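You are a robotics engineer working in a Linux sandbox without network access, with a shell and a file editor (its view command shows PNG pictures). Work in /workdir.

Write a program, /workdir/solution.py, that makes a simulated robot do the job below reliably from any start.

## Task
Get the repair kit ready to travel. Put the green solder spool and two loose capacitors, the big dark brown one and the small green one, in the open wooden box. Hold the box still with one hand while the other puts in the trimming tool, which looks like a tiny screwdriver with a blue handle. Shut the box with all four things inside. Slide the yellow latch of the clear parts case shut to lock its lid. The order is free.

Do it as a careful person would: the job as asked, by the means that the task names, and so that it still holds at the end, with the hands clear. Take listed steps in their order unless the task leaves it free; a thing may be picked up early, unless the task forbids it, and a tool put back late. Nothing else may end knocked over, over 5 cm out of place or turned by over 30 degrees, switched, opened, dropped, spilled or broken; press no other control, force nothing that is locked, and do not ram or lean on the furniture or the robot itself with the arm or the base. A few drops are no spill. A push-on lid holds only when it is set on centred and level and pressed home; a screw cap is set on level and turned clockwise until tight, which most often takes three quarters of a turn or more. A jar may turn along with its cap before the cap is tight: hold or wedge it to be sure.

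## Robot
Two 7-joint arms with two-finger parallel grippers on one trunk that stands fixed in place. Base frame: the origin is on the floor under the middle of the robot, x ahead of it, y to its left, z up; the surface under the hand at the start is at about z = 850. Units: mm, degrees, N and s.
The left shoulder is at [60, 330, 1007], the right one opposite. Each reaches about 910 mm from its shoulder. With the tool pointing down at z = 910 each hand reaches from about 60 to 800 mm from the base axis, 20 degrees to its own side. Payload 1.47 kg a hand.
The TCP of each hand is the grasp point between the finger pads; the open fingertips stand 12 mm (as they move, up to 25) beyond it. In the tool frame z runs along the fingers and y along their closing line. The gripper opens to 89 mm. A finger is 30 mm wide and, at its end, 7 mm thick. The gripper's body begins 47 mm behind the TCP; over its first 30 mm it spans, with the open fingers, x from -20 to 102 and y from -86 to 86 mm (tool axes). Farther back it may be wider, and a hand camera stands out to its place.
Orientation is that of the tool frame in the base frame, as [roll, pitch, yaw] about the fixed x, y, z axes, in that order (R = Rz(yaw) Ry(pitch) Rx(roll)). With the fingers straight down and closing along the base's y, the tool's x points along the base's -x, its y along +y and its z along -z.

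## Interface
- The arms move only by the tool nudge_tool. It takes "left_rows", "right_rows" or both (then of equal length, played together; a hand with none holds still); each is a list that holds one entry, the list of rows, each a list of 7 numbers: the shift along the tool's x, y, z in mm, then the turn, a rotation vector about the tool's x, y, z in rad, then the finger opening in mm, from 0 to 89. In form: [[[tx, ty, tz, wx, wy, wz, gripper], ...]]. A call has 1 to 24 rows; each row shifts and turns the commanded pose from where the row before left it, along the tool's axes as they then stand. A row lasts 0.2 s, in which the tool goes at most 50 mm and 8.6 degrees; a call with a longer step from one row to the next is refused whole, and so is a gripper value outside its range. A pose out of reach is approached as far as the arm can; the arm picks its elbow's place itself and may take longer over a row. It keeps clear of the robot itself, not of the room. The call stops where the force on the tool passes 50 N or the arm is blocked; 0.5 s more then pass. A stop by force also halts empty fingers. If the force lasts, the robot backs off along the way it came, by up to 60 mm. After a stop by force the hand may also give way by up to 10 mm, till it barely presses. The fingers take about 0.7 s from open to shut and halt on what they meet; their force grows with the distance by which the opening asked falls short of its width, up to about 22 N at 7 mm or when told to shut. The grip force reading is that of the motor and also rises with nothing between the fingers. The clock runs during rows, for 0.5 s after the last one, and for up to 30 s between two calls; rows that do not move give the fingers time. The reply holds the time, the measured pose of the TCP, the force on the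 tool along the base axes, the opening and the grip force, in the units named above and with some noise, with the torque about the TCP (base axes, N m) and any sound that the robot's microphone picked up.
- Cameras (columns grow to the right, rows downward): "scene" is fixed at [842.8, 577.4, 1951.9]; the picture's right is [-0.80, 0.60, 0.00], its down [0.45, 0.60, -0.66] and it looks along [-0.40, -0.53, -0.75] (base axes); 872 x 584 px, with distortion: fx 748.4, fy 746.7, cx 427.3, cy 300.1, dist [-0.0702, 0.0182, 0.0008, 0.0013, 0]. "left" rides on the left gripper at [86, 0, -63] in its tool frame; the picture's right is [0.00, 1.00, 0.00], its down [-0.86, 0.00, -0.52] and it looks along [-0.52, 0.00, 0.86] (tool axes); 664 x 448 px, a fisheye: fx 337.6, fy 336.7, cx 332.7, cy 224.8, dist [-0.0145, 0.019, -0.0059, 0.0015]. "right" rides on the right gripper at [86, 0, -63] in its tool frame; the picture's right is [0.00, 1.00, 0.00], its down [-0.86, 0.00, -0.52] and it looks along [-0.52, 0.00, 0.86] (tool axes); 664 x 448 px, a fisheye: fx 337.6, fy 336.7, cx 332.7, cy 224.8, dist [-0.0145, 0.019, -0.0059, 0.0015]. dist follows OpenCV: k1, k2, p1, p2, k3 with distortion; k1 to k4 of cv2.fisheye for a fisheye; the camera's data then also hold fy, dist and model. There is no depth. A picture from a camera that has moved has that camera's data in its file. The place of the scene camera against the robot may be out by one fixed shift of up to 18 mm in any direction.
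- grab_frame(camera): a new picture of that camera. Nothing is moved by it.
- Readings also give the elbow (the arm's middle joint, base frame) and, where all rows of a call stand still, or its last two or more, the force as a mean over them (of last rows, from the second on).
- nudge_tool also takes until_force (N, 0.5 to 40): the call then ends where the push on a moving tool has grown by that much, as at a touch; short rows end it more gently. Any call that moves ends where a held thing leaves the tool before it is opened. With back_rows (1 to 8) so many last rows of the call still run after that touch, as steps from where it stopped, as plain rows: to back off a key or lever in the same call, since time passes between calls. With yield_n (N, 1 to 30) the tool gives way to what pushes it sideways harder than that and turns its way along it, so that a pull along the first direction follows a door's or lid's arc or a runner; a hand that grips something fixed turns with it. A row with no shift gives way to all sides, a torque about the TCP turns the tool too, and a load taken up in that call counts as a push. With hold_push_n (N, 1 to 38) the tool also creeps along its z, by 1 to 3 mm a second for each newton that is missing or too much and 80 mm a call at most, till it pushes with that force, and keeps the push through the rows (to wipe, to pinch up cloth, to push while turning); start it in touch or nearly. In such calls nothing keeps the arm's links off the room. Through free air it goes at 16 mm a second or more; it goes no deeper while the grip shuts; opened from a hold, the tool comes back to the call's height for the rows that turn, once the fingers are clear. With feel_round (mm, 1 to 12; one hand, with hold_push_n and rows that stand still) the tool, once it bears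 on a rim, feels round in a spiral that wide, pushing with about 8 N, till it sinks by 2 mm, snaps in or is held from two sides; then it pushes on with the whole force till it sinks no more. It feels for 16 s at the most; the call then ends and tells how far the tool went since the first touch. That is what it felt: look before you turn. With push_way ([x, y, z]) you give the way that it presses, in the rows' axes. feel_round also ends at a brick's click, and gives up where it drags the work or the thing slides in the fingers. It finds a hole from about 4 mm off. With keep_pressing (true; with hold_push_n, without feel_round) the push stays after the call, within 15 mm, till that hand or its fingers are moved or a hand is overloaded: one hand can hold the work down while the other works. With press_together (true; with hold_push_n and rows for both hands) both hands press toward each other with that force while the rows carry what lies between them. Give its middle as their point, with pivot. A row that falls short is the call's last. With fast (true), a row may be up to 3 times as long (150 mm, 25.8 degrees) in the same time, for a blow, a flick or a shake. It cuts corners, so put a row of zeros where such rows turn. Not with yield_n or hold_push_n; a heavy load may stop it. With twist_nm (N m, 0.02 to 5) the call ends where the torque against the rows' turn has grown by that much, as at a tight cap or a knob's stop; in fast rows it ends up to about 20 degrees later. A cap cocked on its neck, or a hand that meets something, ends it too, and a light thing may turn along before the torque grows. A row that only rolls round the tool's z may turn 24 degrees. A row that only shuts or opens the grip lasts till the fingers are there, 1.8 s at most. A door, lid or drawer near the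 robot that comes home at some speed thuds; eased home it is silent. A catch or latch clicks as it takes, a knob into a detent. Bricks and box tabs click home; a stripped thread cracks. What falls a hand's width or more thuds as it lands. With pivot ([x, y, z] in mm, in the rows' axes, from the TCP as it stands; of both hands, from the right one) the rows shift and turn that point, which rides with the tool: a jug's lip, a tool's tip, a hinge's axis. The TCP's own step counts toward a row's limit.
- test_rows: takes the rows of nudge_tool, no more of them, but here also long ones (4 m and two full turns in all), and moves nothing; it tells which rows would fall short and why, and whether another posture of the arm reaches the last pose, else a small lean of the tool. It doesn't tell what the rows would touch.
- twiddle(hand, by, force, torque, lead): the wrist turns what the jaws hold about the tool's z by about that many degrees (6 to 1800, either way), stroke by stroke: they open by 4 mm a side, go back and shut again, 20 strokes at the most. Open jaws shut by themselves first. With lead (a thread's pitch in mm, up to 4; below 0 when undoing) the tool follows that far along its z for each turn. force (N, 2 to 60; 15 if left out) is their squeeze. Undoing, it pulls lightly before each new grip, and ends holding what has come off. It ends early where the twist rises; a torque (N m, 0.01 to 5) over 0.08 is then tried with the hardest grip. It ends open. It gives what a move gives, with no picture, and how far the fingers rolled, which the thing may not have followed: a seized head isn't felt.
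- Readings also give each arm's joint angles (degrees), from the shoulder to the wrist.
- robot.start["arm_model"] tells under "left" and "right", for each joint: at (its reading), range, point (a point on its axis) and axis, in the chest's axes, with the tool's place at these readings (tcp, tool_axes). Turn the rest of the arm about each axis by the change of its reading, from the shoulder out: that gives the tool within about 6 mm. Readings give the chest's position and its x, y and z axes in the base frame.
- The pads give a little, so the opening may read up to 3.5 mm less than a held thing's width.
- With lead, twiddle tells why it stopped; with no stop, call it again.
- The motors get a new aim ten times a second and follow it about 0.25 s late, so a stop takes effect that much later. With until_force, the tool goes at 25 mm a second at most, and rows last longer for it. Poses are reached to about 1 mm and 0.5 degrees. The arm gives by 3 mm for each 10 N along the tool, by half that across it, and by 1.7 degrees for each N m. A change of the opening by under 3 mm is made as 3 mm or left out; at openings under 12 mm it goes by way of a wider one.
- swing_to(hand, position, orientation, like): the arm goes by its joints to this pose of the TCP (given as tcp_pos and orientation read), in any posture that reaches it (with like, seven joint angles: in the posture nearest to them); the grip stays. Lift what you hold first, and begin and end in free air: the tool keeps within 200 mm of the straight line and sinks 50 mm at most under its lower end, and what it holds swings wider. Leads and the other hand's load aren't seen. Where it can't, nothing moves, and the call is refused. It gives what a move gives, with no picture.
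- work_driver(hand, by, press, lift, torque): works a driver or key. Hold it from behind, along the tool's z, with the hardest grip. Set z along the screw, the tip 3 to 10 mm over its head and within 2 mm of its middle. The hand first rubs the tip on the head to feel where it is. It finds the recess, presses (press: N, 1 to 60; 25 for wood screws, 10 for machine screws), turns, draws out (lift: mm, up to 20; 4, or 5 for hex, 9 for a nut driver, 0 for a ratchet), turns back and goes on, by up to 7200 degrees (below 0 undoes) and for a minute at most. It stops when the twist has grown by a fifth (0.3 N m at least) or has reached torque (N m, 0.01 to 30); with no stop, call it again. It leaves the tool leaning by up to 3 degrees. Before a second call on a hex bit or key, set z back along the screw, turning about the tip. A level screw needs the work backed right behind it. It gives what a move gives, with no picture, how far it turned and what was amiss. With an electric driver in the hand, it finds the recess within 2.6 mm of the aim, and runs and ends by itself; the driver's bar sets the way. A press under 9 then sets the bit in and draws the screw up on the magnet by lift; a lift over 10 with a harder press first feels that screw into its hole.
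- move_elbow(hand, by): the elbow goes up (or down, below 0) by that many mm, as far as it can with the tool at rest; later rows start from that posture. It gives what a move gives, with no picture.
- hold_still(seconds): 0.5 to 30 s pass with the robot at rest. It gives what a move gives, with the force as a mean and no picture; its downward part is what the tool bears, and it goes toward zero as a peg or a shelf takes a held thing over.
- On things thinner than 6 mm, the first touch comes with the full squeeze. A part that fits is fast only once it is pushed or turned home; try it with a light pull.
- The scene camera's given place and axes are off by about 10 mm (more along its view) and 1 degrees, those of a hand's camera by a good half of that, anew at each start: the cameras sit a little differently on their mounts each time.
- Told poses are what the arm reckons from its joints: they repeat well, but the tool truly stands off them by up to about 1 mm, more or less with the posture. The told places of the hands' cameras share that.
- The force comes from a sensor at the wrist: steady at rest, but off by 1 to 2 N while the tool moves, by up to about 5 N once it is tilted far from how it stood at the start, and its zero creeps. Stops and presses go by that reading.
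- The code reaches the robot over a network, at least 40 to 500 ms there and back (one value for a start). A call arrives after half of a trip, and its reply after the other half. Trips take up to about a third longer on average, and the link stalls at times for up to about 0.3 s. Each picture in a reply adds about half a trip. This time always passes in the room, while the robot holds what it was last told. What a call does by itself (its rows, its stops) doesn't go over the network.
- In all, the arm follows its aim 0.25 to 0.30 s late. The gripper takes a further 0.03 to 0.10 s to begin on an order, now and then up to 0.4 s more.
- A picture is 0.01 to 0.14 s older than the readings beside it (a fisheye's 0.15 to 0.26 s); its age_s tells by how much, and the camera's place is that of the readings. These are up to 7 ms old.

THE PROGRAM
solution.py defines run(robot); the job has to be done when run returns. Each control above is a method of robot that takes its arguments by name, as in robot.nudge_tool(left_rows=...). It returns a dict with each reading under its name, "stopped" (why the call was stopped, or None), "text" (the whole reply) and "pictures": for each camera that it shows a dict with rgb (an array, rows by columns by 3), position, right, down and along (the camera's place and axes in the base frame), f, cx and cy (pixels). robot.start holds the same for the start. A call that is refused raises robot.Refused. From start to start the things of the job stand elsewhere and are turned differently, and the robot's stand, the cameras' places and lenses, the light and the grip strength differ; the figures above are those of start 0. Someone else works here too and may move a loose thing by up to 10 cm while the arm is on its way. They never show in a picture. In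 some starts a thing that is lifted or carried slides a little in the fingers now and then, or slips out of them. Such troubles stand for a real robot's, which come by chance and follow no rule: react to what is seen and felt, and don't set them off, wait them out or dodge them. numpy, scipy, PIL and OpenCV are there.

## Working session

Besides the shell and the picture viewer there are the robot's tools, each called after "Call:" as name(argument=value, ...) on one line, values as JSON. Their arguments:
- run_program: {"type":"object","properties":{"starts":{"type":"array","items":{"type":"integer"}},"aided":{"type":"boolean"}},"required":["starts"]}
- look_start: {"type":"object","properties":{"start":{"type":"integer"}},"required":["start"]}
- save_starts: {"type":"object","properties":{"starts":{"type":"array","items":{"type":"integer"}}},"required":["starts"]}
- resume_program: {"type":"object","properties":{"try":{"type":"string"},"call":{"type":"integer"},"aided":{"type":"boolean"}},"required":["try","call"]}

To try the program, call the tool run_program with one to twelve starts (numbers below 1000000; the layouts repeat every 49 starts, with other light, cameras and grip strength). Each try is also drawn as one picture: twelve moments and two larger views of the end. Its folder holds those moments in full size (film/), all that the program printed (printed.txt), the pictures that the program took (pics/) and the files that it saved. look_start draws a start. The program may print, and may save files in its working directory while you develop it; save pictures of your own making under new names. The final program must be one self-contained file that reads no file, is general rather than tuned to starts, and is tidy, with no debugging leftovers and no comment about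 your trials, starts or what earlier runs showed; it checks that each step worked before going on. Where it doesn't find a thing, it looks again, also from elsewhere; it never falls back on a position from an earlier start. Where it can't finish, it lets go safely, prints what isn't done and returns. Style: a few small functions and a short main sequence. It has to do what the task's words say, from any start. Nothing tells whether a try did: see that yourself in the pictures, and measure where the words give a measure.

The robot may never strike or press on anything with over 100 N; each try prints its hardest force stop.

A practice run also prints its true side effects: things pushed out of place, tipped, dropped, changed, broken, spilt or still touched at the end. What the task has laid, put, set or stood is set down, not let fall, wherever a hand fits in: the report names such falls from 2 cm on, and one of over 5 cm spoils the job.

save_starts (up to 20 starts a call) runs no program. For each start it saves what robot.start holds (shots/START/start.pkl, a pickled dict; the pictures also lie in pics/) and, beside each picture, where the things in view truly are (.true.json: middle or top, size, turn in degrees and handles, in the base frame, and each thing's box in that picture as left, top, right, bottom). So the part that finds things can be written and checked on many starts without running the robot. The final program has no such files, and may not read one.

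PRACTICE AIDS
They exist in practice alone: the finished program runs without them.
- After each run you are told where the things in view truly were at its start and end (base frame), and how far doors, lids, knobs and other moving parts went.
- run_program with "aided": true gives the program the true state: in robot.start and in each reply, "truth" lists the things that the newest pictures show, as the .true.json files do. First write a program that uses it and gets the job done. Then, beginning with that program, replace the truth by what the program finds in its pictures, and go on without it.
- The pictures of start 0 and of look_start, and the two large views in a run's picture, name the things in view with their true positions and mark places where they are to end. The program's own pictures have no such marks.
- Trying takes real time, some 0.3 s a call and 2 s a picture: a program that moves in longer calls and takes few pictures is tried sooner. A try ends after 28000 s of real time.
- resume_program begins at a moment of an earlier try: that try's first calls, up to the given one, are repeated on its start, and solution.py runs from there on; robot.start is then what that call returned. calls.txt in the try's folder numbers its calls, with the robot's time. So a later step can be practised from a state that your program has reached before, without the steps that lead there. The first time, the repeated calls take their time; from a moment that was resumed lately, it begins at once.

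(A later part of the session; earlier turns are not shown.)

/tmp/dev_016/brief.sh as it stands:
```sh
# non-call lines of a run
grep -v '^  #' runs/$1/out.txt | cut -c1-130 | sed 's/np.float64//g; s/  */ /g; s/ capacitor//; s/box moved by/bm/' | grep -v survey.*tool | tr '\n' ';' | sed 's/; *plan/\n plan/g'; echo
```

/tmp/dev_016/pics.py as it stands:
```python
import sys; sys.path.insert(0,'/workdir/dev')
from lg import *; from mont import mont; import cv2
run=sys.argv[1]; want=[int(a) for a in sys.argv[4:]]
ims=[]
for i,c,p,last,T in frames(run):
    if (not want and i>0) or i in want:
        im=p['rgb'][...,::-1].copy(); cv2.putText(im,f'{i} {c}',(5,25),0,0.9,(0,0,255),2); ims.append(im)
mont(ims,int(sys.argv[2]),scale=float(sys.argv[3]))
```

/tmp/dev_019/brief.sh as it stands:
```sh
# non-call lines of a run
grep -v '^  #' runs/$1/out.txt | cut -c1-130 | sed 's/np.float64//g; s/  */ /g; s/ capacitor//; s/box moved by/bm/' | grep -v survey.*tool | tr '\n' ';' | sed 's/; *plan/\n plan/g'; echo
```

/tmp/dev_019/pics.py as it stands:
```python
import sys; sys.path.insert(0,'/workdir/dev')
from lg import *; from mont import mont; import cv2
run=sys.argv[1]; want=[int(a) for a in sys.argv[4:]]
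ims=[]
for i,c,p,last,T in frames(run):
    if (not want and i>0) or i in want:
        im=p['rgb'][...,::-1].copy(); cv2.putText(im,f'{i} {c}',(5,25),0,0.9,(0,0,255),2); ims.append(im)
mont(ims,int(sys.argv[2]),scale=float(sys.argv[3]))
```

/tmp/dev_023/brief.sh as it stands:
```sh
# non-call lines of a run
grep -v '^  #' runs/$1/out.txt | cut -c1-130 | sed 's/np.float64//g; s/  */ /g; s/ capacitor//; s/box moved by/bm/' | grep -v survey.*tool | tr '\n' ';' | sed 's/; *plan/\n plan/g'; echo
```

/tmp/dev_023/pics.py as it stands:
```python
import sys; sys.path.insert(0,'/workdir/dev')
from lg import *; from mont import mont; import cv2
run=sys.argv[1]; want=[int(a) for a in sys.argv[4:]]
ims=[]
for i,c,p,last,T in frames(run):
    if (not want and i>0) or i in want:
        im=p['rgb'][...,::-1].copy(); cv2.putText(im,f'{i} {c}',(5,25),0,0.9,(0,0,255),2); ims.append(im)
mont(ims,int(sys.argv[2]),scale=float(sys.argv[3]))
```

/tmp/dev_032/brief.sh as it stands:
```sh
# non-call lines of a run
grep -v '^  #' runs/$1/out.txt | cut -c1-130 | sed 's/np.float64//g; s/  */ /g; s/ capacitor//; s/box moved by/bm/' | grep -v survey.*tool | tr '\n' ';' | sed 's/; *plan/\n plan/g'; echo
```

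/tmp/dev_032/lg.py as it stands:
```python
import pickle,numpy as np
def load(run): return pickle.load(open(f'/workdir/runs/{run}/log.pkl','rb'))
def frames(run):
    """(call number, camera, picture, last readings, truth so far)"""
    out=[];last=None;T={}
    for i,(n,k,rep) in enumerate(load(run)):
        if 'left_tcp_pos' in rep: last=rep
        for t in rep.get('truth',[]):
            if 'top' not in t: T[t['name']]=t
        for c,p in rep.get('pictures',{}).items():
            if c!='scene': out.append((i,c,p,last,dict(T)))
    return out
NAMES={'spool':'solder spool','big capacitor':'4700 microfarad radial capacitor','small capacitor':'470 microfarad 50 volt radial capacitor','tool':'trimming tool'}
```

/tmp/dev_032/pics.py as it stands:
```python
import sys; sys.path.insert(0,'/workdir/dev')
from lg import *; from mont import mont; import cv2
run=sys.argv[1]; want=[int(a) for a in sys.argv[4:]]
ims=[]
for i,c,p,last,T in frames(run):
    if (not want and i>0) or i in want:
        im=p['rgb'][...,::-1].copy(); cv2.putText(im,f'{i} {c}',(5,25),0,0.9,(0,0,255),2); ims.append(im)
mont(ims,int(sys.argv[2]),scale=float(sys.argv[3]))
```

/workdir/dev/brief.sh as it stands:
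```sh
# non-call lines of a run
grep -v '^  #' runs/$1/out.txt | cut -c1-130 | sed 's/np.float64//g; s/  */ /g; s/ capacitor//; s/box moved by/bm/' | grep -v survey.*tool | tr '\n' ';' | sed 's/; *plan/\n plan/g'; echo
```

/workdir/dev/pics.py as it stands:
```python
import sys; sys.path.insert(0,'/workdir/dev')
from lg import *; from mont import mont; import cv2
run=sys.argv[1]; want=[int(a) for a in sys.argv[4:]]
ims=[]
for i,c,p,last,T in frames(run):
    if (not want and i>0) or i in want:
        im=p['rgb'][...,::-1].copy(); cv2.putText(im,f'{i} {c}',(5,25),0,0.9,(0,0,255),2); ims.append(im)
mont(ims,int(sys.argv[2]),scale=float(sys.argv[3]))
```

Call:
run_program(starts=[86,87,100,101,102,103,104,105,106,107,108,110])

```text
start 86: the program ran to its end; ended at 319 s after 148 calls; force stops 0; side effects: none; picture: runs/035_start86/film.png
truly, at the start (base frame, mm): solder spool middle [283.0, 27.0, 861.0], turned -58.0 degrees; wooden box top [389.0, 158.0, 860.0], turned 159.0 degrees; 4700 microfarad radial capacitor middle [303.0, -265.0, 859.0], turned -170.0 degrees; wooden box middle [389.0, 158.0, 873.0], turned 159.0 degrees; 470 microfarad 50 volt radial capacitor middle [293.0, -333.0, 856.0], turned 28.0 degrees; trimming tool middle [452.0, -178.0, 854.0], turned 103.0 degrees; wooden box lid middle [449.0, 135.0, 942.0], turned to 105.0 degrees (shut 0.0, open 105.0); case latch middle [674.0, -249.0, 907.0], slid to 0.0 (shut 12.0, open 0.0); 1000 microfarad axial capacitor middle [528.0, -15.0, 862.0], turned 22.0 degrees; 1000 microfarad axial capacitor middle [560.0, 3.0, 858.0], turned 33.0 degrees; 1000 microfarad axial capacitor middle [539.0, -28.0, 857.0], turned -160.0 degrees; empty label core middle [400.0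, -360.0, 863.0], turned -90.0 degrees; 1000 microfarad axial capacitor middle [525.0, -48.0, 857.0], turned -27.0 degrees; 1000 microfarad axial capacitor middle [571.0, -11.0, 857.0], turned 30.0 degrees; 1000 microfarad axial capacitor middle [592.0, 26.0, 860.0], turned 29.0 degrees; 1000 microfarad axial capacitor middle [561.0, -38.0, 857.0], turned 44.0 degrees
truly, at the end (base frame, mm): solder spool middle [408.0, 168.0, 871.0], turned 160.0 degrees; wooden box top [389.0, 158.0, 860.0], turned 159.0 degrees; 4700 microfarad radial capacitor middle [393.0, 120.0, 869.0], turned -21.0 degrees; wooden box middle [389.0, 158.0, 873.0], turned 159.0 degrees; 470 microfarad 50 volt radial capacitor middle [384.0, 200.0, 866.0], turned 160.0 degrees; trimming tool middle [370.0, 142.0, 864.0], turned 71.0 degrees; wooden box lid middle [389.0, 159.0, 900.0], turned to -0.0 degrees (shut 0.0, open 105.0); case latch middle [689.0, -252.0, 907.0], slid to 12.5 (shut 12.0, open 0.0)
truly, parts that move: wooden box lid turns from 0 (shut) to 105 (open) degrees: 105 at the start, -0 to 105 on the way, -0 at the end; case latch slides from 12 (shut) to 0 (open) mm: 0 at the start, 0 to 12.5 on the way, 12.5 at the end; tester switch slides from 0 (shut) to 14 (open) mm: 0 at the start, 0 to 0 on the way, 0 at the end; parts case lid turns from 0 (shut) to 180 (open) degrees: -0 at the start, -0 to -0 on the way, -0 at the end
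The repair kit is ready to travel.
cpu 25 calls 149

start 87: the program ran to its end; ended at 327 s after 148 calls; force stops 0; side effects: none; picture: runs/035_start87/film.png
truly, at the start (base frame, mm): solder spool middle [377.0, 109.0, 861.0], turned 95.0 degrees; wooden box top [445.0, 348.0, 860.0], turned -135.0 degrees; 4700 microfarad radial capacitor middle [304.0, 117.0, 859.0], turned 159.0 degrees; wooden box middle [445.0, 348.0, 873.0], turned -135.0 degrees; 470 microfarad 50 volt radial capacitor middle [225.0, -25.0, 856.0], turned 45.0 degrees; trimming tool middle [342.0, -106.0, 854.0], turned 180.0 degrees; wooden box lid middle [490.0, 393.0, 942.0], turned to 105.0 degrees (shut 0.0, open 105.0); case latch middle [624.0, -199.0, 907.0], slid to 0.0 (shut 12.0, open 0.0); 1000 microfarad axial capacitor middle [475.0, 2.0, 857.0], turned -27.0 degrees; 1000 microfarad axial capacitor middle [500.0, -34.0, 857.0], turned -14.0 degrees; 1000 microfarad axial capacitor middle [498.0, -14.0, 858.0], turned -14.0 degrees; 1000 microfarad axial capacitor middle [523.0, -69.0, 857.0], turned -26.0 degrees; 1000 microfarad axial capacitor middle [489.0, 22.0, 857.0], turned -160.0 degrees; 1000 microfarad axial capacitor middle [478.0, 35.0, 862.0], turned 22.0 degrees; 1000 microfarad axial capacitor middle [526.0, -54.0, 860.0], turned 157.0 degrees; 1000 microfarad axial capacitor middle [524.0, -25.0, 857.0], turned -25.0 degrees
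truly, at the end (base frame, mm): solder spool middle [440.0, 370.0, 871.0], turned 6.0 degrees; wooden box top [445.0, 349.0, 860.0], turned -135.0 degrees; 4700 microfarad radial capacitor middle [480.0, 336.0, 872.0], turned 47.0 degrees; wooden box middle [445.0, 349.0, 873.0], turned -135.0 degrees; 470 microfarad 50 volt radial capacitor middle [408.0, 366.0, 866.0], turned 56.0 degrees; trimming tool middle [453.0, 325.0, 864.0], turned 135.0 degrees; wooden box lid middle [444.0, 349.0, 900.0], turned to -0.0 degrees (shut 0.0, open 105.0); case latch middle [640.0, -201.0, 907.0], slid to 12.5 (shut 12.0, open 0.0)
truly, parts that move: wooden box lid turns from 0 (shut) to 105 (open) degrees: 105 at the start, -0 to 105 on the way, -0 at the end; case latch slides from 12 (shut) to 0 (open) mm: 0 at the start, 0 to 12.5 on the way, 12.5 at the end; tester switch slides from 0 (shut) to 14 (open) mm: 0 at the start, 0 to 0 on the way, 0 at the end; tester start key slides from 0 (shut) to 2 (open) mm: -0 at the start, -0 to -0 on the way, -0 at the end; tester dial turns from 0 (shut) to 120 (open) degrees: 0 at the start, 0 to 0 on the way, 0 at the end; tester cover turns from 0 (shut) to 100 (open) degrees: -0 at the start, -0 to -0 on the way, -0 at the end; parts scale tare button slides from 0 (shut) to 2 (open) mm: -0 at the start, -0 to -0 on the way, -0 at the end; parts case lid turns from 0 (shut) to 180 (open) degrees: -0 at the start, -0 to -0 on the way, -0 at the end
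The repair kit is ready to travel.
cpu 47 calls 149

start 100: the program ran to its end; ended at 663 s after 267 calls; force stops 0; side effects: none; picture: runs/035_start100/film.png
truly, at the start (base frame, mm): solder spool middle [231.0, -98.0, 861.0], turned 161.0 degrees; wooden box top [251.0, 193.0, 860.0], turned 137.0 degrees; 4700 microfarad radial capacitor middle [204.0, 70.0, 859.0], turned -71.0 degrees; wooden box middle [251.0, 193.0, 873.0], turned 137.0 degrees; 470 microfarad 50 volt radial capacitor middle [261.0, -205.0, 856.0], turned 104.0 degrees; trimming tool middle [291.0, 29.0, 854.0], turned 74.0 degrees; wooden box lid middle [298.0, 150.0, 942.0], turned to 105.0 degrees (shut 0.0, open 105.0); case latch middle [574.0, -249.0, 907.0], slid to 0.0 (shut 12.0, open 0.0); 1000 microfarad axial capacitor middle [450.0, -84.0, 857.0], turned -14.0 degrees; 1000 microfarad axial capacitor middle [473.0, -119.0, 857.0], turned -26.0 degrees; 1000 microfarad axial capacitor middle [425.0, -48.0, 857.0], turned -27.0 degrees; 1000 microfarad axial capacitor middle [460.0, 3.0, 858.0], turned 33.0 degrees; 1000 microfarad axial capacitor middle [428.0, -15.0, 862.0], turned 22.0 degrees; 1000 microfarad axial capacitor middle [448.0, -64.0, 858.0], turned -14.0 degrees; 1000 microfarad axial capacitor middle [476.0, -104.0, 860.0], turned 157.0 degrees; 1000 microfarad axial capacitor middle [492.0, 26.0, 860.0], turned 29.0 degrees
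truly, at the end (base frame, mm): solder spool middle [286.0, 192.0, 871.0], turned -6.0 degrees; wooden box top [262.0, 190.0, 860.0], turned 135.0 degrees; 4700 microfarad radial capacitor middle [256.0, 162.0, 869.0], turned -93.0 degrees; wooden box middle [262.0, 190.0, 873.0], turned 135.0 degrees; 470 microfarad 50 volt radial capacitor middle [274.0, 229.0, 866.0], turned 106.0 degrees; trimming tool middle [237.0, 187.0, 864.0], turned 51.0 degrees; wooden box lid middle [262.0, 191.0, 900.0], turned to -0.0 degrees (shut 0.0, open 105.0); case latch middle [589.0, -252.0, 907.0], slid to 12.5 (shut 12.0, open 0.0); parts scale tare button middle [439.0, 745.0, 869.0], slid to -0.0 (shut 0.0, open 2.0); tester cover middle [464.0, 622.0, 920.0], turned to -0.0 degrees (shut 0.0, open 100.0)
truly, parts that move: wooden box lid turns from 0 (shut) to 105 (open) degrees: 105 at the start, -0 to 105 on the way, -0 at the end; case latch slides from 12 (shut) to 0 (open) mm: 0 at the start, 0 to 12.5 on the way, 12.5 at the end; parts scale tare button slides from 0 (shut) to 2 (open) mm: -0 at the start, -0 to -0 on the way, -0 at the end; tester cover turns from 0 (shut) to 100 (open) degrees: -0 at the start, -0 to -0 on the way, -0 at the end; tester switch slides from 0 (shut) to 14 (open) mm: 0 at the start, 0 to 0 on the way, 0 at the end; tester start key slides from 0 (shut) to 2 (open) mm: -0 at the start, -0 to -0 on the way, -0 at the end; tester dial turns from 0 (shut) to 120 (open) degrees: 0 at the start, 0 to 0 on the way, 0 at the end; parts case lid turns from 0 (shut) to 180 (open) degrees: -0 at the start, -0 to -0 on the way, -0 at the end
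pack: the big capacitor is not where it was
pack: the big capacitor is not where it was
pack: the big capacitor is not where it was
The repair kit is ready to travel.
cpu 188 calls 268

start 101: the program ran to its end; ended at 310 s after 150 calls; force stops 0; side effects: none; picture: runs/035_start101/film.png
truly, at the start (base frame, mm): solder spool middle [377.0, 29.0, 861.0], turned -87.0 degrees; wooden box top [343.0, 208.0, 860.0], turned 8.0 degrees; 4700 microfarad radial capacitor middle [435.0, -274.0, 859.0], turned -26.0 degrees; wooden box middle [343.0, 208.0, 873.0], turned 8.0 degrees; 470 microfarad 50 volt radial capacitor middle [502.0, -254.0, 856.0], turned 45.0 degrees; trimming tool middle [486.0, -198.0, 854.0], turned 24.0 degrees; wooden box lid middle [280.0, 199.0, 942.0], turned to 105.0 degrees (shut 0.0, open 105.0); case latch middle [674.0, -249.0, 907.0], slid to 0.0 (shut 12.0, open 0.0); 680 microfarad radial capacitor middle [551.0, -340.0, 856.0], turned -95.0 degrees; 680 microfarad radial capacitor middle [561.0, -347.0, 858.0], turned 98.0 degrees; 680 microfarad radial capacitor middle [567.0, -332.0, 856.0], turned -82.0 degrees; 680 microfarad radial capacitor middle [586.0, -338.0, 860.0], turned -134.0 degrees; 680 microfarad radial capacitor middle [578.0, -329.0, 856.0], turned -134.0 degrees; 680 microfarad radial capacitor middle [591.0, -351.0, 859.0], turned -134.0 degrees; 680 microfarad radial capacitor middle [576.0, -351.0, 856.0], turned 97.0 degrees; 680 microfarad radial capacitor middle [547.0, -361.0, 856.0], turned 121.0 degrees
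truly, at the end (base frame, mm): solder spool middle [334.0, 189.0, 871.0], turned -42.0 degrees; wooden box top [344.0, 208.0, 860.0], turned 8.0 degrees; 4700 microfarad radial capacitor middle [332.0, 243.0, 869.0], turned 8.0 degrees; wooden box middle [344.0, 208.0, 873.0], turned 8.0 degrees; 470 microfarad 50 volt radial capacitor middle [369.0, 175.0, 866.0], turned 7.0 degrees; trimming tool middle [354.0, 234.0, 864.0], turned -79.0 degrees; wooden box lid middle [344.0, 208.0, 900.0], turned to -0.0 degrees (shut 0.0, open 105.0); case latch middle [687.0, -252.0, 907.0], slid to 12.3 (shut 12.0, open 0.0)
truly, parts that move: wooden box lid turns from 0 (shut) to 105 (open) degrees: 105 at the start, -0 to 105 on the way, -0 at the end; case latch slides from 12 (shut) to 0 (open) mm: 0 at the start, 0 to 12.5 on the way, 12.3 at the end; tester switch slides from 0 (shut) to 14 (open) mm: 0 at the start, 0 to 0 on the way, 0 at the end; tester start key slides from 0 (shut) to 2 (open) mm: -0 at the start, -0 to -0 on the way, -0 at the end; tester dial turns from 0 (shut) to 120 (open) degrees: 0 at the start, 0 to 0 on the way, 0 at the end; tester cover turns from 0 (shut) to 100 (open) degrees: -0 at the start, -0 to -0 on the way, -0 at the end; parts case lid turns from 0 (shut) to 180 (open) degrees: -0 at the start, -0 to -0 on the way, -0 at the end
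The repair kit is ready to travel.
cpu 29 calls 151

start 102: the program ran to its end; ended at 316 s after 145 calls; force stops 0; side effects: none; picture: runs/035_start102/film.png
truly, at the start (base frame, mm): solder spool middle [327.0, -85.0, 861.0], turned -69.0 degrees; wooden box top [224.0, 83.0, 860.0], turned 40.0 degrees; 4700 microfarad radial capacitor middle [348.0, 91.0, 859.0], turned 115.0 degrees; wooden box middle [224.0, 83.0, 873.0], turned 40.0 degrees; 470 microfarad 50 volt radial capacitor middle [190.0, -352.0, 856.0], turned 133.0 degrees; trimming tool middle [277.0, -243.0, 854.0], turned 148.0 degrees; wooden box lid middle [175.0, 41.0, 942.0], turned to 105.0 degrees (shut 0.0, open 105.0); case latch middle [574.0, -249.0, 907.0], slid to 0.0 (shut 12.0, open 0.0); empty label core middle [300.0, -360.0, 863.0], turned -90.0 degrees; 1000 microfarad axial capacitor middle [428.0, -15.0, 862.0], turned 22.0 degrees; 1000 microfarad axial capacitor middle [460.0, 3.0, 858.0], turned 33.0 degrees; 680 microfarad radial capacitor middle [451.0, -340.0, 856.0], turned -95.0 degrees; 1000 microfarad axial capacitor middle [492.0, 26.0, 860.0], turned 29.0 degrees; 1000 microfarad axial capacitor middle [439.0, -28.0, 857.0], turned -160.0 degrees; 680 microfarad radial capacitor middle [467.0, -332.0, 856.0], turned -82.0 degrees; 1000 microfarad axial capacitor middle [471.0, -11.0, 857.0], turned 30.0 degrees
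truly, at the end (base frame, mm): solder spool middle [202.0, 90.0, 871.0], turned -75.0 degrees; wooden box top [224.0, 84.0, 860.0], turned 40.0 degrees; 4700 microfarad radial capacitor middle [233.0, 48.0, 872.0], turned -139.0 degrees; wooden box middle [224.0, 84.0, 873.0], turned 40.0 degrees; 470 microfarad 50 volt radial capacitor middle [210.0, 121.0, 866.0], turned -144.0 degrees; trimming tool middle [246.0, 75.0, 864.0], turned 130.0 degrees; wooden box lid middle [224.0, 84.0, 900.0], turned to -0.0 degrees (shut 0.0, open 105.0); case latch middle [589.0, -252.0, 907.0], slid to 12.5 (shut 12.0, open 0.0); tester cover middle [464.0, 622.0, 920.0], turned to -0.0 degrees (shut 0.0, open 100.0)
truly, parts that move: wooden box lid turns from 0 (shut) to 105 (open) degrees: 105 at the start, -0 to 105 on the way, -0 at the end; case latch slides from 12 (shut) to 0 (open) mm: 0 at the start, 0 to 12.5 on the way, 12.5 at the end; parts scale tare button slides from 0 (shut) to 2 (open) mm: -0 at the start, -0 to -0 on the way, -0 at the end; tester cover turns from 0 (shut) to 100 (open) degrees: -0 at the start, -0 to -0 on the way, -0 at the end; tester switch slides from 0 (shut) to 14 (open) mm: 0 at the start, 0 to 0 on the way, 0 at the end; parts case lid turns from 0 (shut) to 180 (open) degrees: -0 at the start, -0 to -0 on the way, -0 at the end
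The repair kit is ready to travel.
cpu 66 calls 146

start 103: the program ran to its end; ended at 325 s after 155 calls; force stops 0; side effects: none; picture: runs/035_start103/film.png
truly, at the start (base frame, mm): solder spool middle [317.0, -132.0, 861.0], turned -15.0 degrees; wooden box top [306.0, 13.0, 860.0], turned -13.0 degrees; 4700 microfarad radial capacitor middle [271.0, 138.0, 859.0], turned -110.0 degrees; wooden box middle [306.0, 13.0, 873.0], turned -13.0 degrees; 470 microfarad 50 volt radial capacitor middle [277.0, -282.0, 856.0], turned -170.0 degrees; trimming tool middle [430.0, -362.0, 854.0], turned -127.0 degrees; wooden box lid middle [244.0, 27.0, 942.0], turned to 105.0 degrees (shut 0.0, open 105.0); case latch middle [624.0, -249.0, 907.0], slid to 0.0 (shut 12.0, open 0.0); 1000 microfarad axial capacitor middle [510.0, 3.0, 858.0], turned 33.0 degrees; 1000 microfarad axial capacitor middle [478.0, -15.0, 862.0], turned 22.0 degrees; 1000 microfarad axial capacitor middle [542.0, 26.0, 860.0], turned 29.0 degrees; 1000 microfarad axial capacitor middle [521.0, -11.0, 857.0], turned 30.0 degrees; 1000 microfarad axial capacitor middle [489.0, -28.0, 857.0], turned -160.0 degrees; 1000 microfarad axial capacitor middle [545.0, 0.0, 858.0], turned -20.0 degrees; 1000 microfarad axial capacitor middle [475.0, -48.0, 857.0], turned -27.0 degrees; 1000 microfarad axial capacitor middle [534.0, -22.0, 857.0], turned -146.0 degrees
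truly, at the end (base frame, mm): solder spool middle [312.0, 23.0, 873.0], turned -113.0 degrees; wooden box top [306.0, 12.0, 860.0], turned -12.0 degrees; 4700 microfarad radial capacitor middle [282.0, -17.0, 873.0], turned 170.0 degrees; wooden box middle [306.0, 12.0, 873.0], turned -12.0 degrees; trimming tool middle [311.0, -13.0, 865.0], turned 74.0 degrees; wooden box lid middle [306.0, 12.0, 900.0], turned to -0.0 degrees (shut 0.0, open 105.0); case latch middle [639.0, -251.0, 907.0], slid to 12.5 (shut 12.0, open 0.0)
truly, parts that move: wooden box lid turns from 0 (shut) to 105 (open) degrees: 105 at the start, -0 to 105 on the way, -0 at the end; case latch slides from 12 (shut) to 0 (open) mm: 0 at the start, 0 to 12.5 on the way, 12.5 at the end; tester switch slides from 0 (shut) to 14 (open) mm: 0 at the start, 0 to 0 on the way, 0 at the end; parts case lid turns from 0 (shut) to 180 (open) degrees: -0 at the start, -0 to -0 on the way, -0 at the end
The repair kit is ready to travel.
cpu 33 calls 156

start 104: the program ran to its end; ended at 325 s after 148 calls; force stops 0; side effects: none; picture: runs/035_start104/film.png
truly, at the start (base frame, mm): solder spool middle [402.0, -17.0, 861.0], turned -106.0 degrees; wooden box top [355.0, 106.0, 860.0], turned 119.0 degrees; 4700 microfarad radial capacitor middle [332.0, -187.0, 859.0], turned -108.0 degrees; wooden box middle [355.0, 106.0, 873.0], turned 119.0 degrees; 470 microfarad 50 volt radial capacitor middle [362.0, -125.0, 856.0], turned 124.0 degrees; trimming tool middle [388.0, -256.0, 854.0], turned 174.0 degrees; wooden box lid middle [386.0, 50.0, 942.0], turned to 105.0 degrees (shut 0.0, open 105.0); case latch middle [624.0, -249.0, 907.0], slid to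 0.0 (shut 12.0, open 0.0); 1000 microfarad axial capacitor middle [478.0, -15.0, 862.0], turned 22.0 degrees; 1000 microfarad axial capacitor middle [510.0, 3.0, 858.0], turned 33.0 degrees; 1000 microfarad axial capacitor middle [489.0, -28.0, 857.0], turned -160.0 degrees; 1000 microfarad axial capacitor middle [542.0, 26.0, 860.0], turned 29.0 degrees; 1000 microfarad axial capacitor middle [521.0, -11.0, 857.0], turned 30.0 degrees; 1000 microfarad axial capacitor middle [475.0, -48.0, 857.0], turned -27.0 degrees; 1000 microfarad axial capacitor middle [545.0, 0.0, 858.0], turned -20.0 degrees; 1000 microfarad axial capacitor middle [511.0, -38.0, 857.0], turned 44.0 degrees
truly, at the end (base frame, mm): solder spool middle [378.0, 103.0, 871.0], turned 52.0 degrees; wooden box top [355.0, 106.0, 860.0], turned 118.0 degrees; 4700 microfarad radial capacitor middle [333.0, 75.0, 869.0], turned -60.0 degrees; wooden box middle [355.0, 106.0, 873.0], turned 118.0 degrees; 470 microfarad 50 volt radial capacitor middle [377.0, 144.0, 866.0], turned 118.0 degrees; trimming tool middle [330.0, 107.0, 864.0], turned 32.0 degrees; wooden box lid middle [355.0, 107.0, 900.0], turned to -0.0 degrees (shut 0.0, open 105.0); case latch middle [638.0, -252.0, 907.0], slid to 12.4 (shut 12.0, open 0.0)
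truly, parts that move: wooden box lid turns from 0 (shut) to 105 (open) degrees: 105 at the start, -0 to 105 on the way, -0 at the end; case latch slides from 12 (shut) to 0 (open) mm: 0 at the start, 0 to 12.5 on the way, 12.4 at the end; tester switch slides from 0 (shut) to 14 (open) mm: 0 at the start, 0 to 0 on the way, 0 at the end; parts case lid turns from 0 (shut) to 180 (open) degrees: -0 at the start, -0 to -0 on the way, -0 at the end
The repair kit is ready to travel.
cpu 22 calls 149

start 105: the program ran to its end; ended at 311 s after 146 calls; force stops 0; side effects: none; picture: runs/035_start105/film.png
truly, at the start (base frame, mm): solder spool middle [406.0, -175.0, 861.0], turned 109.0 degrees; wooden box top [353.0, 33.0, 860.0], turned 58.0 degrees; 4700 microfarad radial capacitor middle [424.0, -110.0, 859.0], turned -77.0 degrees; wooden box middle [353.0, 33.0, 873.0], turned 58.0 degrees; 470 microfarad 50 volt radial capacitor middle [245.0, -382.0, 856.0], turned 13.0 degrees; trimming tool middle [343.0, -269.0, 854.0], turned -25.0 degrees; wooden box lid middle [319.0, -21.0, 942.0], turned to 105.0 degrees (shut 0.0, open 105.0); case latch middle [624.0, -299.0, 907.0], slid to 0.0 (shut 12.0, open 0.0); empty label core middle [350.0, -410.0, 863.0], turned -90.0 degrees; 1000 microfarad axial capacitor middle [478.0, -65.0, 862.0], turned 22.0 degrees; 1000 microfarad axial capacitor middle [489.0, -78.0, 857.0], turned -160.0 degrees; 1000 microfarad axial capacitor middle [475.0, -98.0, 857.0], turned -27.0 degrees; 1000 microfarad axial capacitor middle [510.0, -47.0, 858.0], turned 33.0 degrees; 1000 microfarad axial capacitor middle [521.0, -61.0, 857.0], turned 30.0 degrees; 680 microfarad radial capacitor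 middle [501.0, -390.0, 856.0], turned -95.0 degrees; 1000 microfarad axial capacitor middle [511.0, -88.0, 857.0], turned 44.0 degrees
truly, at the end (base frame, mm): solder spool middle [330.0, 30.0, 871.0], turned 141.0 degrees; wooden box top [353.0, 32.0, 860.0], turned 57.0 degrees; 4700 microfarad radial capacitor middle [375.0, 0.0, 872.0], turned -122.0 degrees; wooden box middle [353.0, 32.0, 873.0], turned 57.0 degrees; 470 microfarad 50 volt radial capacitor middle [335.0, 70.0, 866.0], turned 57.0 degrees; trimming tool middle [378.0, 30.0, 864.0], turned 144.0 degrees; wooden box lid middle [353.0, 32.0, 900.0], turned to -0.0 degrees (shut 0.0, open 105.0); case latch middle [639.0, -302.0, 907.0], slid to 12.5 (shut 12.0, open 0.0)
truly, parts that move: wooden box lid turns from 0 (shut) to 105 (open) degrees: 105 at the start, -0 to 105 on the way, -0 at the end; case latch slides from 12 (shut) to 0 (open) mm: 0 at the start, 0 to 12.5 on the way, 12.5 at the end; tester switch slides from 0 (shut) to 14 (open) mm: 0 at the start, 0 to 0 on the way, 0 at the end; tester start key slides from 0 (shut) to 2 (open) mm: -0 at the start, -0 to -0 on the way, -0 at the end; tester dial turns from 0 (shut) to 120 (open) degrees: 0 at the start, 0 to 0 on the way, 0 at the end; parts case lid turns from 0 (shut) to 180 (open) degrees: -0 at the start, -0 to -0 on the way, -0 at the end
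The repair kit is ready to travel.
cpu 22 calls 147

start 106: the program ran to its end; ended at 316 s after 148 calls; force stops 0; side effects: none; picture: runs/035_start106/film.png
truly, at the start (base frame, mm): solder spool middle [356.0, 53.0, 861.0], turned 89.0 degrees; wooden box top [340.0, 178.0, 860.0], turned 67.0 degrees; 4700 microfarad radial capacitor middle [272.0, 32.0, 859.0], turned -7.0 degrees; wooden box middle [340.0, 178.0, 873.0], turned 67.0 degrees; 470 microfarad 50 volt radial capacitor middle [263.0, -385.0, 856.0], turned 14.0 degrees; trimming tool middle [428.0, -331.0, 854.0], turned -90.0 degrees; wooden box lid middle [315.0, 119.0, 942.0], turned to 105.0 degrees (shut 0.0, open 105.0); case latch middle [624.0, -299.0, 907.0], slid to 0.0 (shut 12.0, open 0.0); 1000 microfarad axial capacitor middle [475.0, -98.0, 857.0], turned -27.0 degrees; 1000 microfarad axial capacitor middle [478.0, -65.0, 862.0], turned 22.0 degrees; 1000 microfarad axial capacitor middle [500.0, -134.0, 857.0], turned -14.0 degrees; 1000 microfarad axial capacitor middle [510.0, -47.0, 858.0], turned 33.0 degrees; 1000 microfarad axial capacitor middle [498.0, -114.0, 858.0], turned -14.0 degrees; 1000 microfarad axial capacitor middle [523.0, -169.0, 857.0], turned -26.0 degrees; 1000 microfarad axial capacitor middle [489.0, -78.0, 857.0], turned -160.0 degrees; 1000 microfarad axial capacitor middle [542.0, -24.0, 860.0], turned 29.0 degrees
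truly, at the end (base frame, mm): solder spool middle [314.0, 175.0, 871.0], turned -140.0 degrees; wooden box top [337.0, 179.0, 860.0], turned 67.0 degrees; 4700 microfarad radial capacitor middle [364.0, 161.0, 869.0], turned 69.0 degrees; wooden box middle [337.0, 179.0, 873.0], turned 67.0 degrees; 470 microfarad 50 volt radial capacitor middle [311.0, 213.0, 866.0], turned 67.0 degrees; trimming tool middle [365.0, 182.0, 864.0], turned 156.0 degrees; wooden box lid middle [338.0, 179.0, 900.0], turned to -0.0 degrees (shut 0.0, open 105.0); case latch middle [640.0, -302.0, 907.0], slid to 12.5 (shut 12.0, open 0.0)
truly, parts that move: wooden box lid turns from 0 (shut) to 105 (open) degrees: 105 at the start, -0 to 105 on the way, -0 at the end; case latch slides from 12 (shut) to 0 (open) mm: 0 at the start, 0 to 12.5 on the way, 12.5 at the end; tester switch slides from 0 (shut) to 14 (open) mm: 0 at the start, 0 to 0 on the way, 0 at the end; tester start key slides from 0 (shut) to 2 (open) mm: -0 at the start, -0 to -0 on the way, -0 at the end; tester dial turns from 0 (shut) to 120 (open) degrees: 0 at the start, 0 to 0 on the way, 0 at the end; parts case lid turns from 0 (shut) to 180 (open) degrees: -0 at the start, -0 to -0 on the way, -0 at the end
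The repair kit is ready to travel.
cpu 48 calls 149

start 107: the program ran to its end; ended at 290 s after 145 calls; force stops 0; side effects: none; picture: runs/035_start107/film.png
truly, at the start (base frame, mm): solder spool middle [453.0, -161.0, 861.0], turned 82.0 degrees; wooden box top [393.0, 18.0, 860.0], turned -168.0 degrees; 4700 microfarad radial capacitor middle [350.0, -166.0, 859.0], turned -1.0 degrees; wooden box middle [393.0, 18.0, 873.0], turned -168.0 degrees; 470 microfarad 50 volt radial capacitor middle [496.0, -301.0, 856.0], turned -76.0 degrees; trimming tool middle [378.0, -294.0, 854.0], turned 116.0 degrees; wooden box lid middle [456.0, 31.0, 942.0], turned to 105.0 degrees (shut 0.0, open 105.0); case latch middle [674.0, -299.0, 907.0], slid to 0.0 (shut 12.0, open 0.0); 1000 microfarad axial capacitor middle [592.0, -24.0, 860.0], turned 29.0 degrees; 1000 microfarad axial capacitor middle [560.0, -47.0, 858.0], turned 33.0 degrees; 1000 microfarad axial capacitor middle [528.0, -65.0, 862.0], turned 22.0 degrees; 1000 microfarad axial capacitor middle [595.0, -50.0, 858.0], turned -20.0 degrees; 1000 microfarad axial capacitor middle [571.0, -61.0, 857.0], turned 30.0 degrees; 1000 microfarad axial capacitor middle [621.0, -36.0, 858.0], turned 23.0 degrees; 1000 microfarad axial capacitor middle [539.0, -78.0, 857.0], turned -160.0 degrees; 1000 microfarad axial capacitor middle [584.0, -72.0, 857.0], turned -146.0 degrees
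truly, at the end (base frame, mm): solder spool middle [402.0, 39.0, 871.0], turned -117.0 degrees; wooden box top [395.0, 18.0, 860.0], turned -168.0 degrees; 4700 microfarad radial capacitor middle [406.0, -14.0, 869.0], turned -169.0 degrees; wooden box middle [395.0, 18.0, 873.0], turned -168.0 degrees; 470 microfarad 50 volt radial capacitor middle [368.0, 52.0, 866.0], turned -168.0 degrees; trimming tool middle [385.0, -5.0, 864.0], turned 105.0 degrees; wooden box lid middle [394.0, 18.0, 900.0], turned to -0.0 degrees (shut 0.0, open 105.0); case latch middle [690.0, -302.0, 907.0], slid to 12.5 (shut 12.0, open 0.0)
truly, parts that move: wooden box lid turns from 0 (shut) to 105 (open) degrees: 105 at the start, -0 to 105 on the way, -0 at the end; case latch slides from 12 (shut) to 0 (open) mm: 0 at the start, 0 to 12.5 on the way, 12.5 at the end; tester switch slides from 0 (shut) to 14 (open) mm: 0 at the start, 0 to 0 on the way, 0 at the end; tester start key slides from 0 (shut) to 2 (open) mm: -0 at the start, -0 to -0 on the way, -0 at the end; tester dial turns from 0 (shut) to 120 (open) degrees: 0 at the start, 0 to 0 on the way, 0 at the end; parts case lid turns from 0 (shut) to 180 (open) degrees: -0 at the start, -0 to -0 on the way, -0 at the end
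The repair kit is ready to travel.
cpu 21 calls 146

start 108: the program ran to its end; ended at 297 s after 146 calls; force stops 0; side effects: none; picture: runs/035_start108/film.png
truly, at the start (base frame, mm): solder spool middle [340.0, -114.0, 861.0], turned -78.0 degrees; wooden box top [388.0, 210.0, 860.0], turned 27.0 degrees; 4700 microfarad radial capacitor middle [247.0, -97.0, 859.0], turned 67.0 degrees; wooden box middle [388.0, 210.0, 873.0], turned 27.0 degrees; 470 microfarad 50 volt radial capacitor middle [236.0, -219.0, 856.0], turned -54.0 degrees; trimming tool middle [404.0, -271.0, 854.0], turned 35.0 degrees; wooden box lid middle [331.0, 181.0, 942.0], turned to 105.0 degrees (shut 0.0, open 105.0); case latch middle [624.0, -249.0, 907.0], slid to 0.0 (shut 12.0, open 0.0); 680 microfarad radial capacitor middle [536.0, -338.0, 860.0], turned -134.0 degrees; 680 microfarad radial capacitor middle [541.0, -351.0, 859.0], turned -134.0 degrees; 680 microfarad radial capacitor middle [555.0, -360.0, 859.0], turned 128.0 degrees; 680 microfarad radial capacitor middle [528.0, -329.0, 856.0], turned -134.0 degrees; 680 microfarad radial capacitor middle [567.0, -329.0, 856.0], turned 80.0 degrees; 680 microfarad radial capacitor middle [541.0, -362.0, 860.0], turned 128.0 degrees; 680 microfarad radial capacitor middle [577.0, -339.0, 856.0], turned 80.0 degrees; 680 microfarad radial capacitor middle [534.0, -375.0, 860.0], turned 96.0 degrees
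truly, at the end (base frame, mm): solder spool middle [372.0, 221.0, 871.0], turned -1.0 degrees; wooden box top [387.0, 210.0, 860.0], turned 26.0 degrees; 4700 microfarad radial capacitor middle [388.0, 173.0, 869.0], turned -154.0 degrees; wooden box middle [387.0, 210.0, 873.0], turned 26.0 degrees; 470 microfarad 50 volt radial capacitor middle [391.0, 253.0, 866.0], turned 26.0 degrees; trimming tool middle [409.0, 196.0, 864.0], turned 114.0 degrees; wooden box lid middle [388.0, 210.0, 900.0], turned to -0.0 degrees (shut 0.0, open 105.0); case latch middle [639.0, -252.0, 907.0], slid to 12.5 (shut 12.0, open 0.0)
truly, parts that move: wooden box lid turns from 0 (shut) to 105 (open) degrees: 105 at the start, -0 to 105 on the way, -0 at the end; case latch slides from 12 (shut) to 0 (open) mm: 0 at the start, 0 to 12.5 on the way, 12.5 at the end; tester switch slides from 0 (shut) to 14 (open) mm: 0 at the start, 0 to 0 on the way, 0 at the end; tester dial turns from 0 (shut) to 120 (open) degrees: 0 at the start, 0 to 0 on the way, 0 at the end; parts case lid turns from 0 (shut) to 180 (open) degrees: -0 at the start, -0 to -0 on the way, -0 at the end
The repair kit is ready to travel.
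cpu 25 calls 147

start 110: the program ran to its end; ended at 298 s after 152 calls; force stops 0; side effects: none; picture: runs/035_start110/film.png
truly, at the start (base frame, mm): solder spool middle [259.0, 34.0, 861.0], turned 149.0 degrees; wooden box top [271.0, 175.0, 860.0], turned 171.0 degrees; 4700 microfarad radial capacitor middle [226.0, -235.0, 859.0], turned -166.0 degrees; wooden box middle [271.0, 175.0, 873.0], turned 171.0 degrees; 470 microfarad 50 volt radial capacitor middle [331.0, 14.0, 856.0], turned 113.0 degrees; trimming tool middle [367.0, -228.0, 854.0], turned 71.0 degrees; wooden box lid middle [334.0, 166.0, 942.0], turned to 105.0 degrees (shut 0.0, open 105.0); case latch middle [574.0, -249.0, 907.0], slid to 0.0 (shut 12.0, open 0.0); 1000 microfarad axial capacitor middle [473.0, -119.0, 857.0], turned -26.0 degrees; 1000 microfarad axial capacitor middle [450.0, -84.0, 857.0], turned -14.0 degrees; 1000 microfarad axial capacitor middle [476.0, -104.0, 860.0], turned 157.0 degrees; 1000 microfarad axial capacitor middle [448.0, -64.0, 858.0], turned -14.0 degrees; 1000 microfarad axial capacitor middle [425.0, -48.0, 857.0], turned -27.0 degrees; 1000 microfarad axial capacitor middle [492.0, -135.0, 860.0], turned 46.0 degrees; film capacitor middle [486.0, -194.0, 854.0], turned -136.0 degrees; 1000 microfarad axial capacitor middle [474.0, -75.0, 857.0], turned -25.0 degrees
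truly, at the end (base frame, mm): solder spool middle [291.0, 188.0, 871.0], turned 22.0 degrees; wooden box top [277.0, 173.0, 860.0], turned 171.0 degrees; 4700 microfarad radial capacitor middle [285.0, 138.0, 869.0], turned -9.0 degrees; wooden box middle [277.0, 173.0, 873.0], turned 171.0 degrees; 470 microfarad 50 volt radial capacitor middle [269.0, 215.0, 866.0], turned -21.0 degrees; trimming tool middle [258.0, 155.0, 864.0], turned 85.0 degrees; wooden box lid middle [277.0, 173.0, 900.0], turned to -0.0 degrees (shut 0.0, open 105.0); case latch middle [589.0, -252.0, 907.0], slid to 12.5 (shut 12.0, open 0.0); tester cover middle [464.0, 622.0, 920.0], turned to -0.0 degrees (shut 0.0, open 100.0)
truly, parts that move: wooden box lid turns from 0 (shut) to 105 (open) degrees: 105 at the start, -0 to 105 on the way, -0 at the end; case latch slides from 12 (shut) to 0 (open) mm: 0 at the start, 0 to 12.5 on the way, 12.5 at the end; parts scale tare button slides from 0 (shut) to 2 (open) mm: -0 at the start, -0 to -0 on the way, -0 at the end; tester cover turns from 0 (shut) to 100 (open) degrees: -0 at the start, -0 to -0 on the way, -0 at the end; tester switch slides from 0 (shut) to 14 (open) mm: 0 at the start, 0 to 0 on the way, 0 at the end; parts case lid turns from 0 (shut) to 180 (open) degrees: -0 at the start, -0 to -0 on the way, -0 at the end
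The repair kit is ready to travel.
cpu 22 calls 153
```

```bash
cd /workdir; sh dev/brief.sh 035_start103; echo; sh dev/brief.sh 035_start100; echo; grep -n "look\b.*grab\|seen" runs/035_start103/out.txt | cut -c1-90 | tail -22; grep -n "line_up>look" runs/035_start100/out.txt | cut -c1-70
```

```text
 survey 210 (0.26, 734) {'spo': (315.0, -128.0, 64), 'big': (272.0, 141.0, 70), 'sma': (279.0, -279.0, 8), 'too': (440.0, -345.0,
 plan tool right True [ 0. 0. -57.] [ 12. -36. 10.] [[-0.0, -0.6, -0.8], [43.8, 46.1, 58.2]]; seen tool [ 441. -348.2 850. ] -127 off 3.9 -1 doubt 0.04 (-0.3, 5); bm [3.7 2.4] 0.2 (0.86, 230); route 18 940.0 0.0 0.45; bm [-5. -1.8] 0.4 (0.79, 205); down tool [ 12. -35.6 12.6] 87
 plan small right True [ 0. -0. -57.] [17. 37. 18.] None; seen small [ 278.3 -280.9 850. ] -170 off 2.3 3 doubt 0.068 ; route 18 940.0 0.0 0.45; bm [ 2.6 -3.5] 0.0 (0.84, 228); down small [17.4 36.9 11.7] 180
 plan spool right True [ 0. -0. -57.] [-14. 18. 21.] None; seen spool [239.8 -88.3 850. ] -146 off 85.1 0 doubt 0.122 
 plan spool right True [-10. -0. -56.] [ 2. 10. 22.] None; seen spool [241.7 -89.2 850. ] -116 off 2.1 0 doubt 0.052 ; route 18 900.0 70.0 0.2; bm [-0.5 0.3] -0.2 (0.9, 206); down spool [ 2.3 10.2 19.3] 156
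 plan big left True [ 10. -0. -56.] [-11. -35. 22.] None; seen big [271.9 142.9 850. ] -109 off 1.9 0 doubt 0.045 ; route 18 940.0 -70.0 0.2; bm [3.9 1.7] -0.6 (0.75, 258); down big [-10.9 -35.6 17.9] -180; bm [ 0.2 -1.4] 0.2 (0.87, 134); lid gap 1.7; latch [16.2 -0.2] slid 13.2;The repair kit is ready to travel.;cpu 33 calls 156;

 survey 160 (0.18, 376) {'spo': (232.0, -98.0, 53), 'too': (284.0, 13.0, 74), 'sma': (261.0, -208.0, 104), 'big': (202.0, 74.0, 1
 plan tool right True [ 0. -0. -57.] [12. 36. 10.] [[-0.0, 0.6, -0.8], [43.8, -46.1, 58.2]]; seen tool [285.8 12.6 850. ] 74 off 1.5 0 doubt 0.035 (0.28, 5); route 18 900.0 0.0 0.45; bm [ 0.5 -0.4] -0.0 (0.98, 209); route 18 980.0 -70.0 0.0; bm [-0.6 0.3] 0.2 (0.96, 195); down tool [11.8 35.2 9.8] -87
 plan small right True [ 0. -0. -57.] [ 15. -36. 19.] None; seen small [ 260. -207.9 850. ] -76 off 0.7 0 doubt 0.042 ; route 18 1060.0 0.0 0.2; bm [1. 0.8] -0.2 (0.85, 166); down small [ 15.2 -35.3 12.1] 151
 plan spool left True [ 0. 0. -57.] [-15. -16. 20.] None; seen spool [230.4 -97.4 850. ] 113 off 1.8 0 doubt 0.027 ; route 18 980.0 -70.0 0.2; bm [-2.7 -0.6] -0.3 (0.89, 159); down spool [-15.8 -16.8 11.3] 174
 plan big left True [ 28. -8. -49.] [-1. 31. 27.] None;pack: the big is not where it was; survey 160 (0.18, 405) {'big': (202.0, 75.0, 110), 'box': (252.0, 192.0, 138), 'lat': (576.0, -248.0, -15)} []
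 plan big left True [ 28. -8. -49.] [-4. 38. 26.] None;pack: the big is not where it was; survey 160 (0.21, 1074) {'big': (201.0, 74.0, 109), 'box': (252.0, 193.0, 138), 'lat': (577.0, -248.0, -15)} []
 plan big right True [ 28. -8. -49.] [-5. 38. 27.] None;pack: the big is not where it was; survey 160 (0.17, 403) {'big': (202.0, 74.0, 109), 'box': (252.0, 192.0, 138), 'lat': (576.0, -248.0, -14)} []
 plan big right True [-28. 8. -49.] [-11. 24. 26.] None; seen big [196.3 72.1 850. ] -69 off 5.8 2 doubt 0.048 ; route 18 1020.0 0.0 0.45; bm [1.5 0.1] 0.0 (0.89, 209); down big [-11.7 23.6 19.6] 136; bm [-1.2 0.5] -0.4 (0.94, 111); lid gap 2.4; latch [15.3 0.8] slid 13.3;The repair kit is ready to travel.;cpu 188 calls 268;

17:  # 24 survey>look grab_frame right 
23:  # 29 line_up>look grab_frame right 
24:  seen tool [ 441.  -348.2  850. ] -127 off 3.9 -1 doubt 0.04 (-0.3, 5)
33:  # 39 hold_box>look grab_frame left 
41:  # 46 put_in>look grab_frame right 
59:  # 62 line_up>look grab_frame right 
60:  seen small capacitor [ 278.3 -280.9  850. ] -170 off 2.3 3 doubt 0.068 
68:  # 70 put_in>look grab_frame right 
81:  # 81 line_up>look grab_frame right 
82:  seen spool [239.8 -88.3 850. ] -146 off 85.1 0 doubt 0.122 
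87:  # 86 line_up>look grab_frame right 
88:  seen spool [241.7 -89.2 850. ] -116 off 2.1 0 doubt 0.052 
95:  # 93 put_in>look grab_frame right 
109:  # 105 line_up>look grab_frame left 
110:  seen big capacitor [271.9 142.9 850. ] -109 off 1.9 0 doubt 0.045 
117:  # 112 put_in>look grab_frame left 
129:  # 123 shut_lid>look grab_frame left 
152:  # 145 lock_case>look grab_frame right 
158:  # 152 lock_case>look grab_frame right 
21:  # 26 line_up>look grab_frame right 
59:  # 60 line_up>look grab_frame right 
82:  # 80 line_up>look grab_frame left 
104:  # 99 line_up>look grab_frame left 
130:  # 129 line_up>look grab_frame left 
176:  # 189 line_up>look grab_frame right 
200:  # 217 line_up>look grab_frame right 
```

View /workdir/runs/035_start103/film.png

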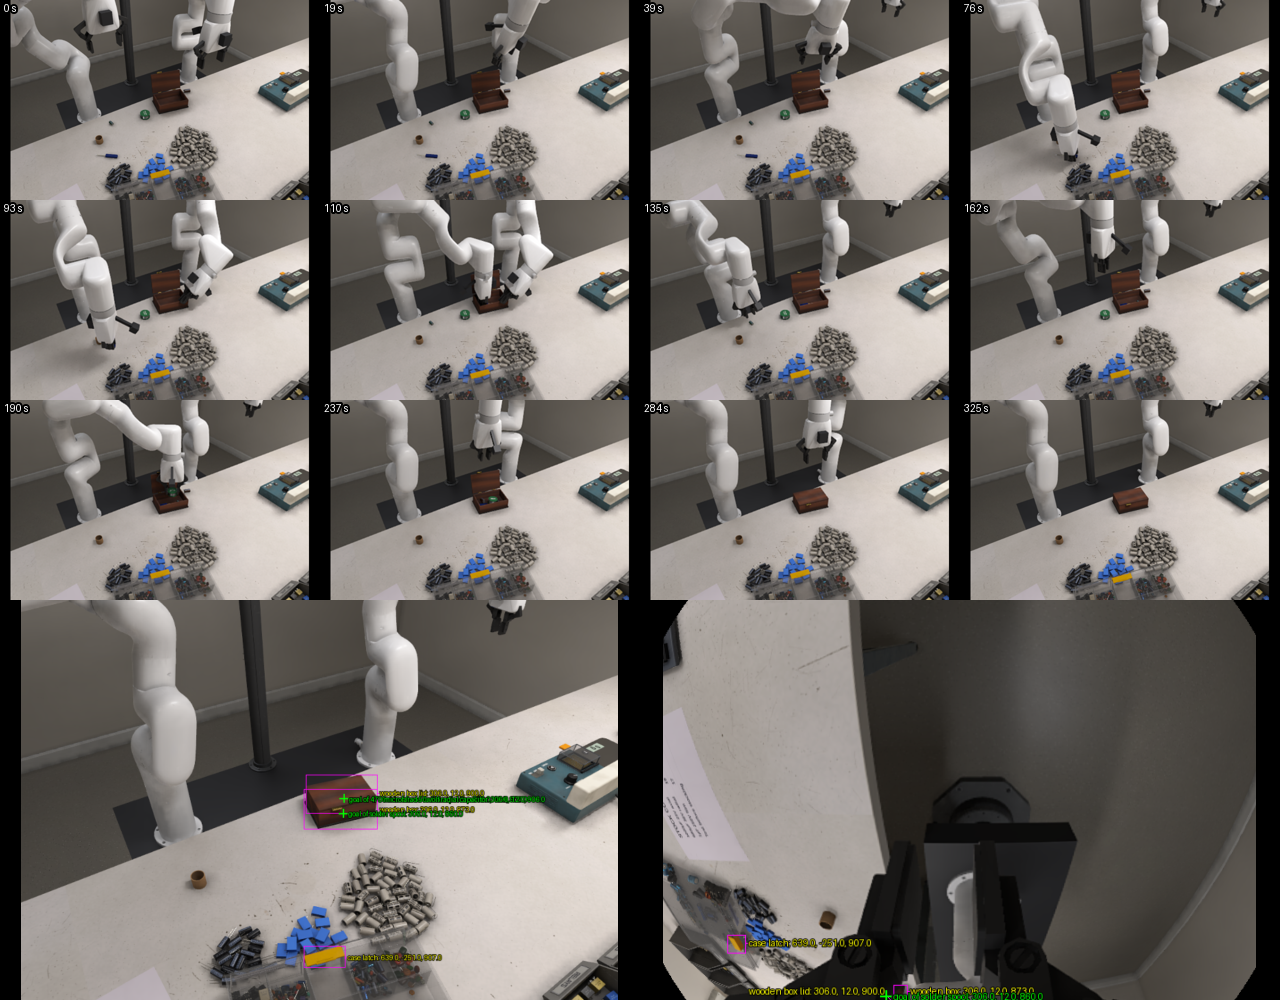

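```bash
cd /workdir/dev; python3 pics.py 035_start103 2 0.95 70 93 112 123; cp /tmp/a.png /tmp/b.png; python3 pics.py 035_start100 2 0.95 99 129 189 217
```

```text
(no output)
```

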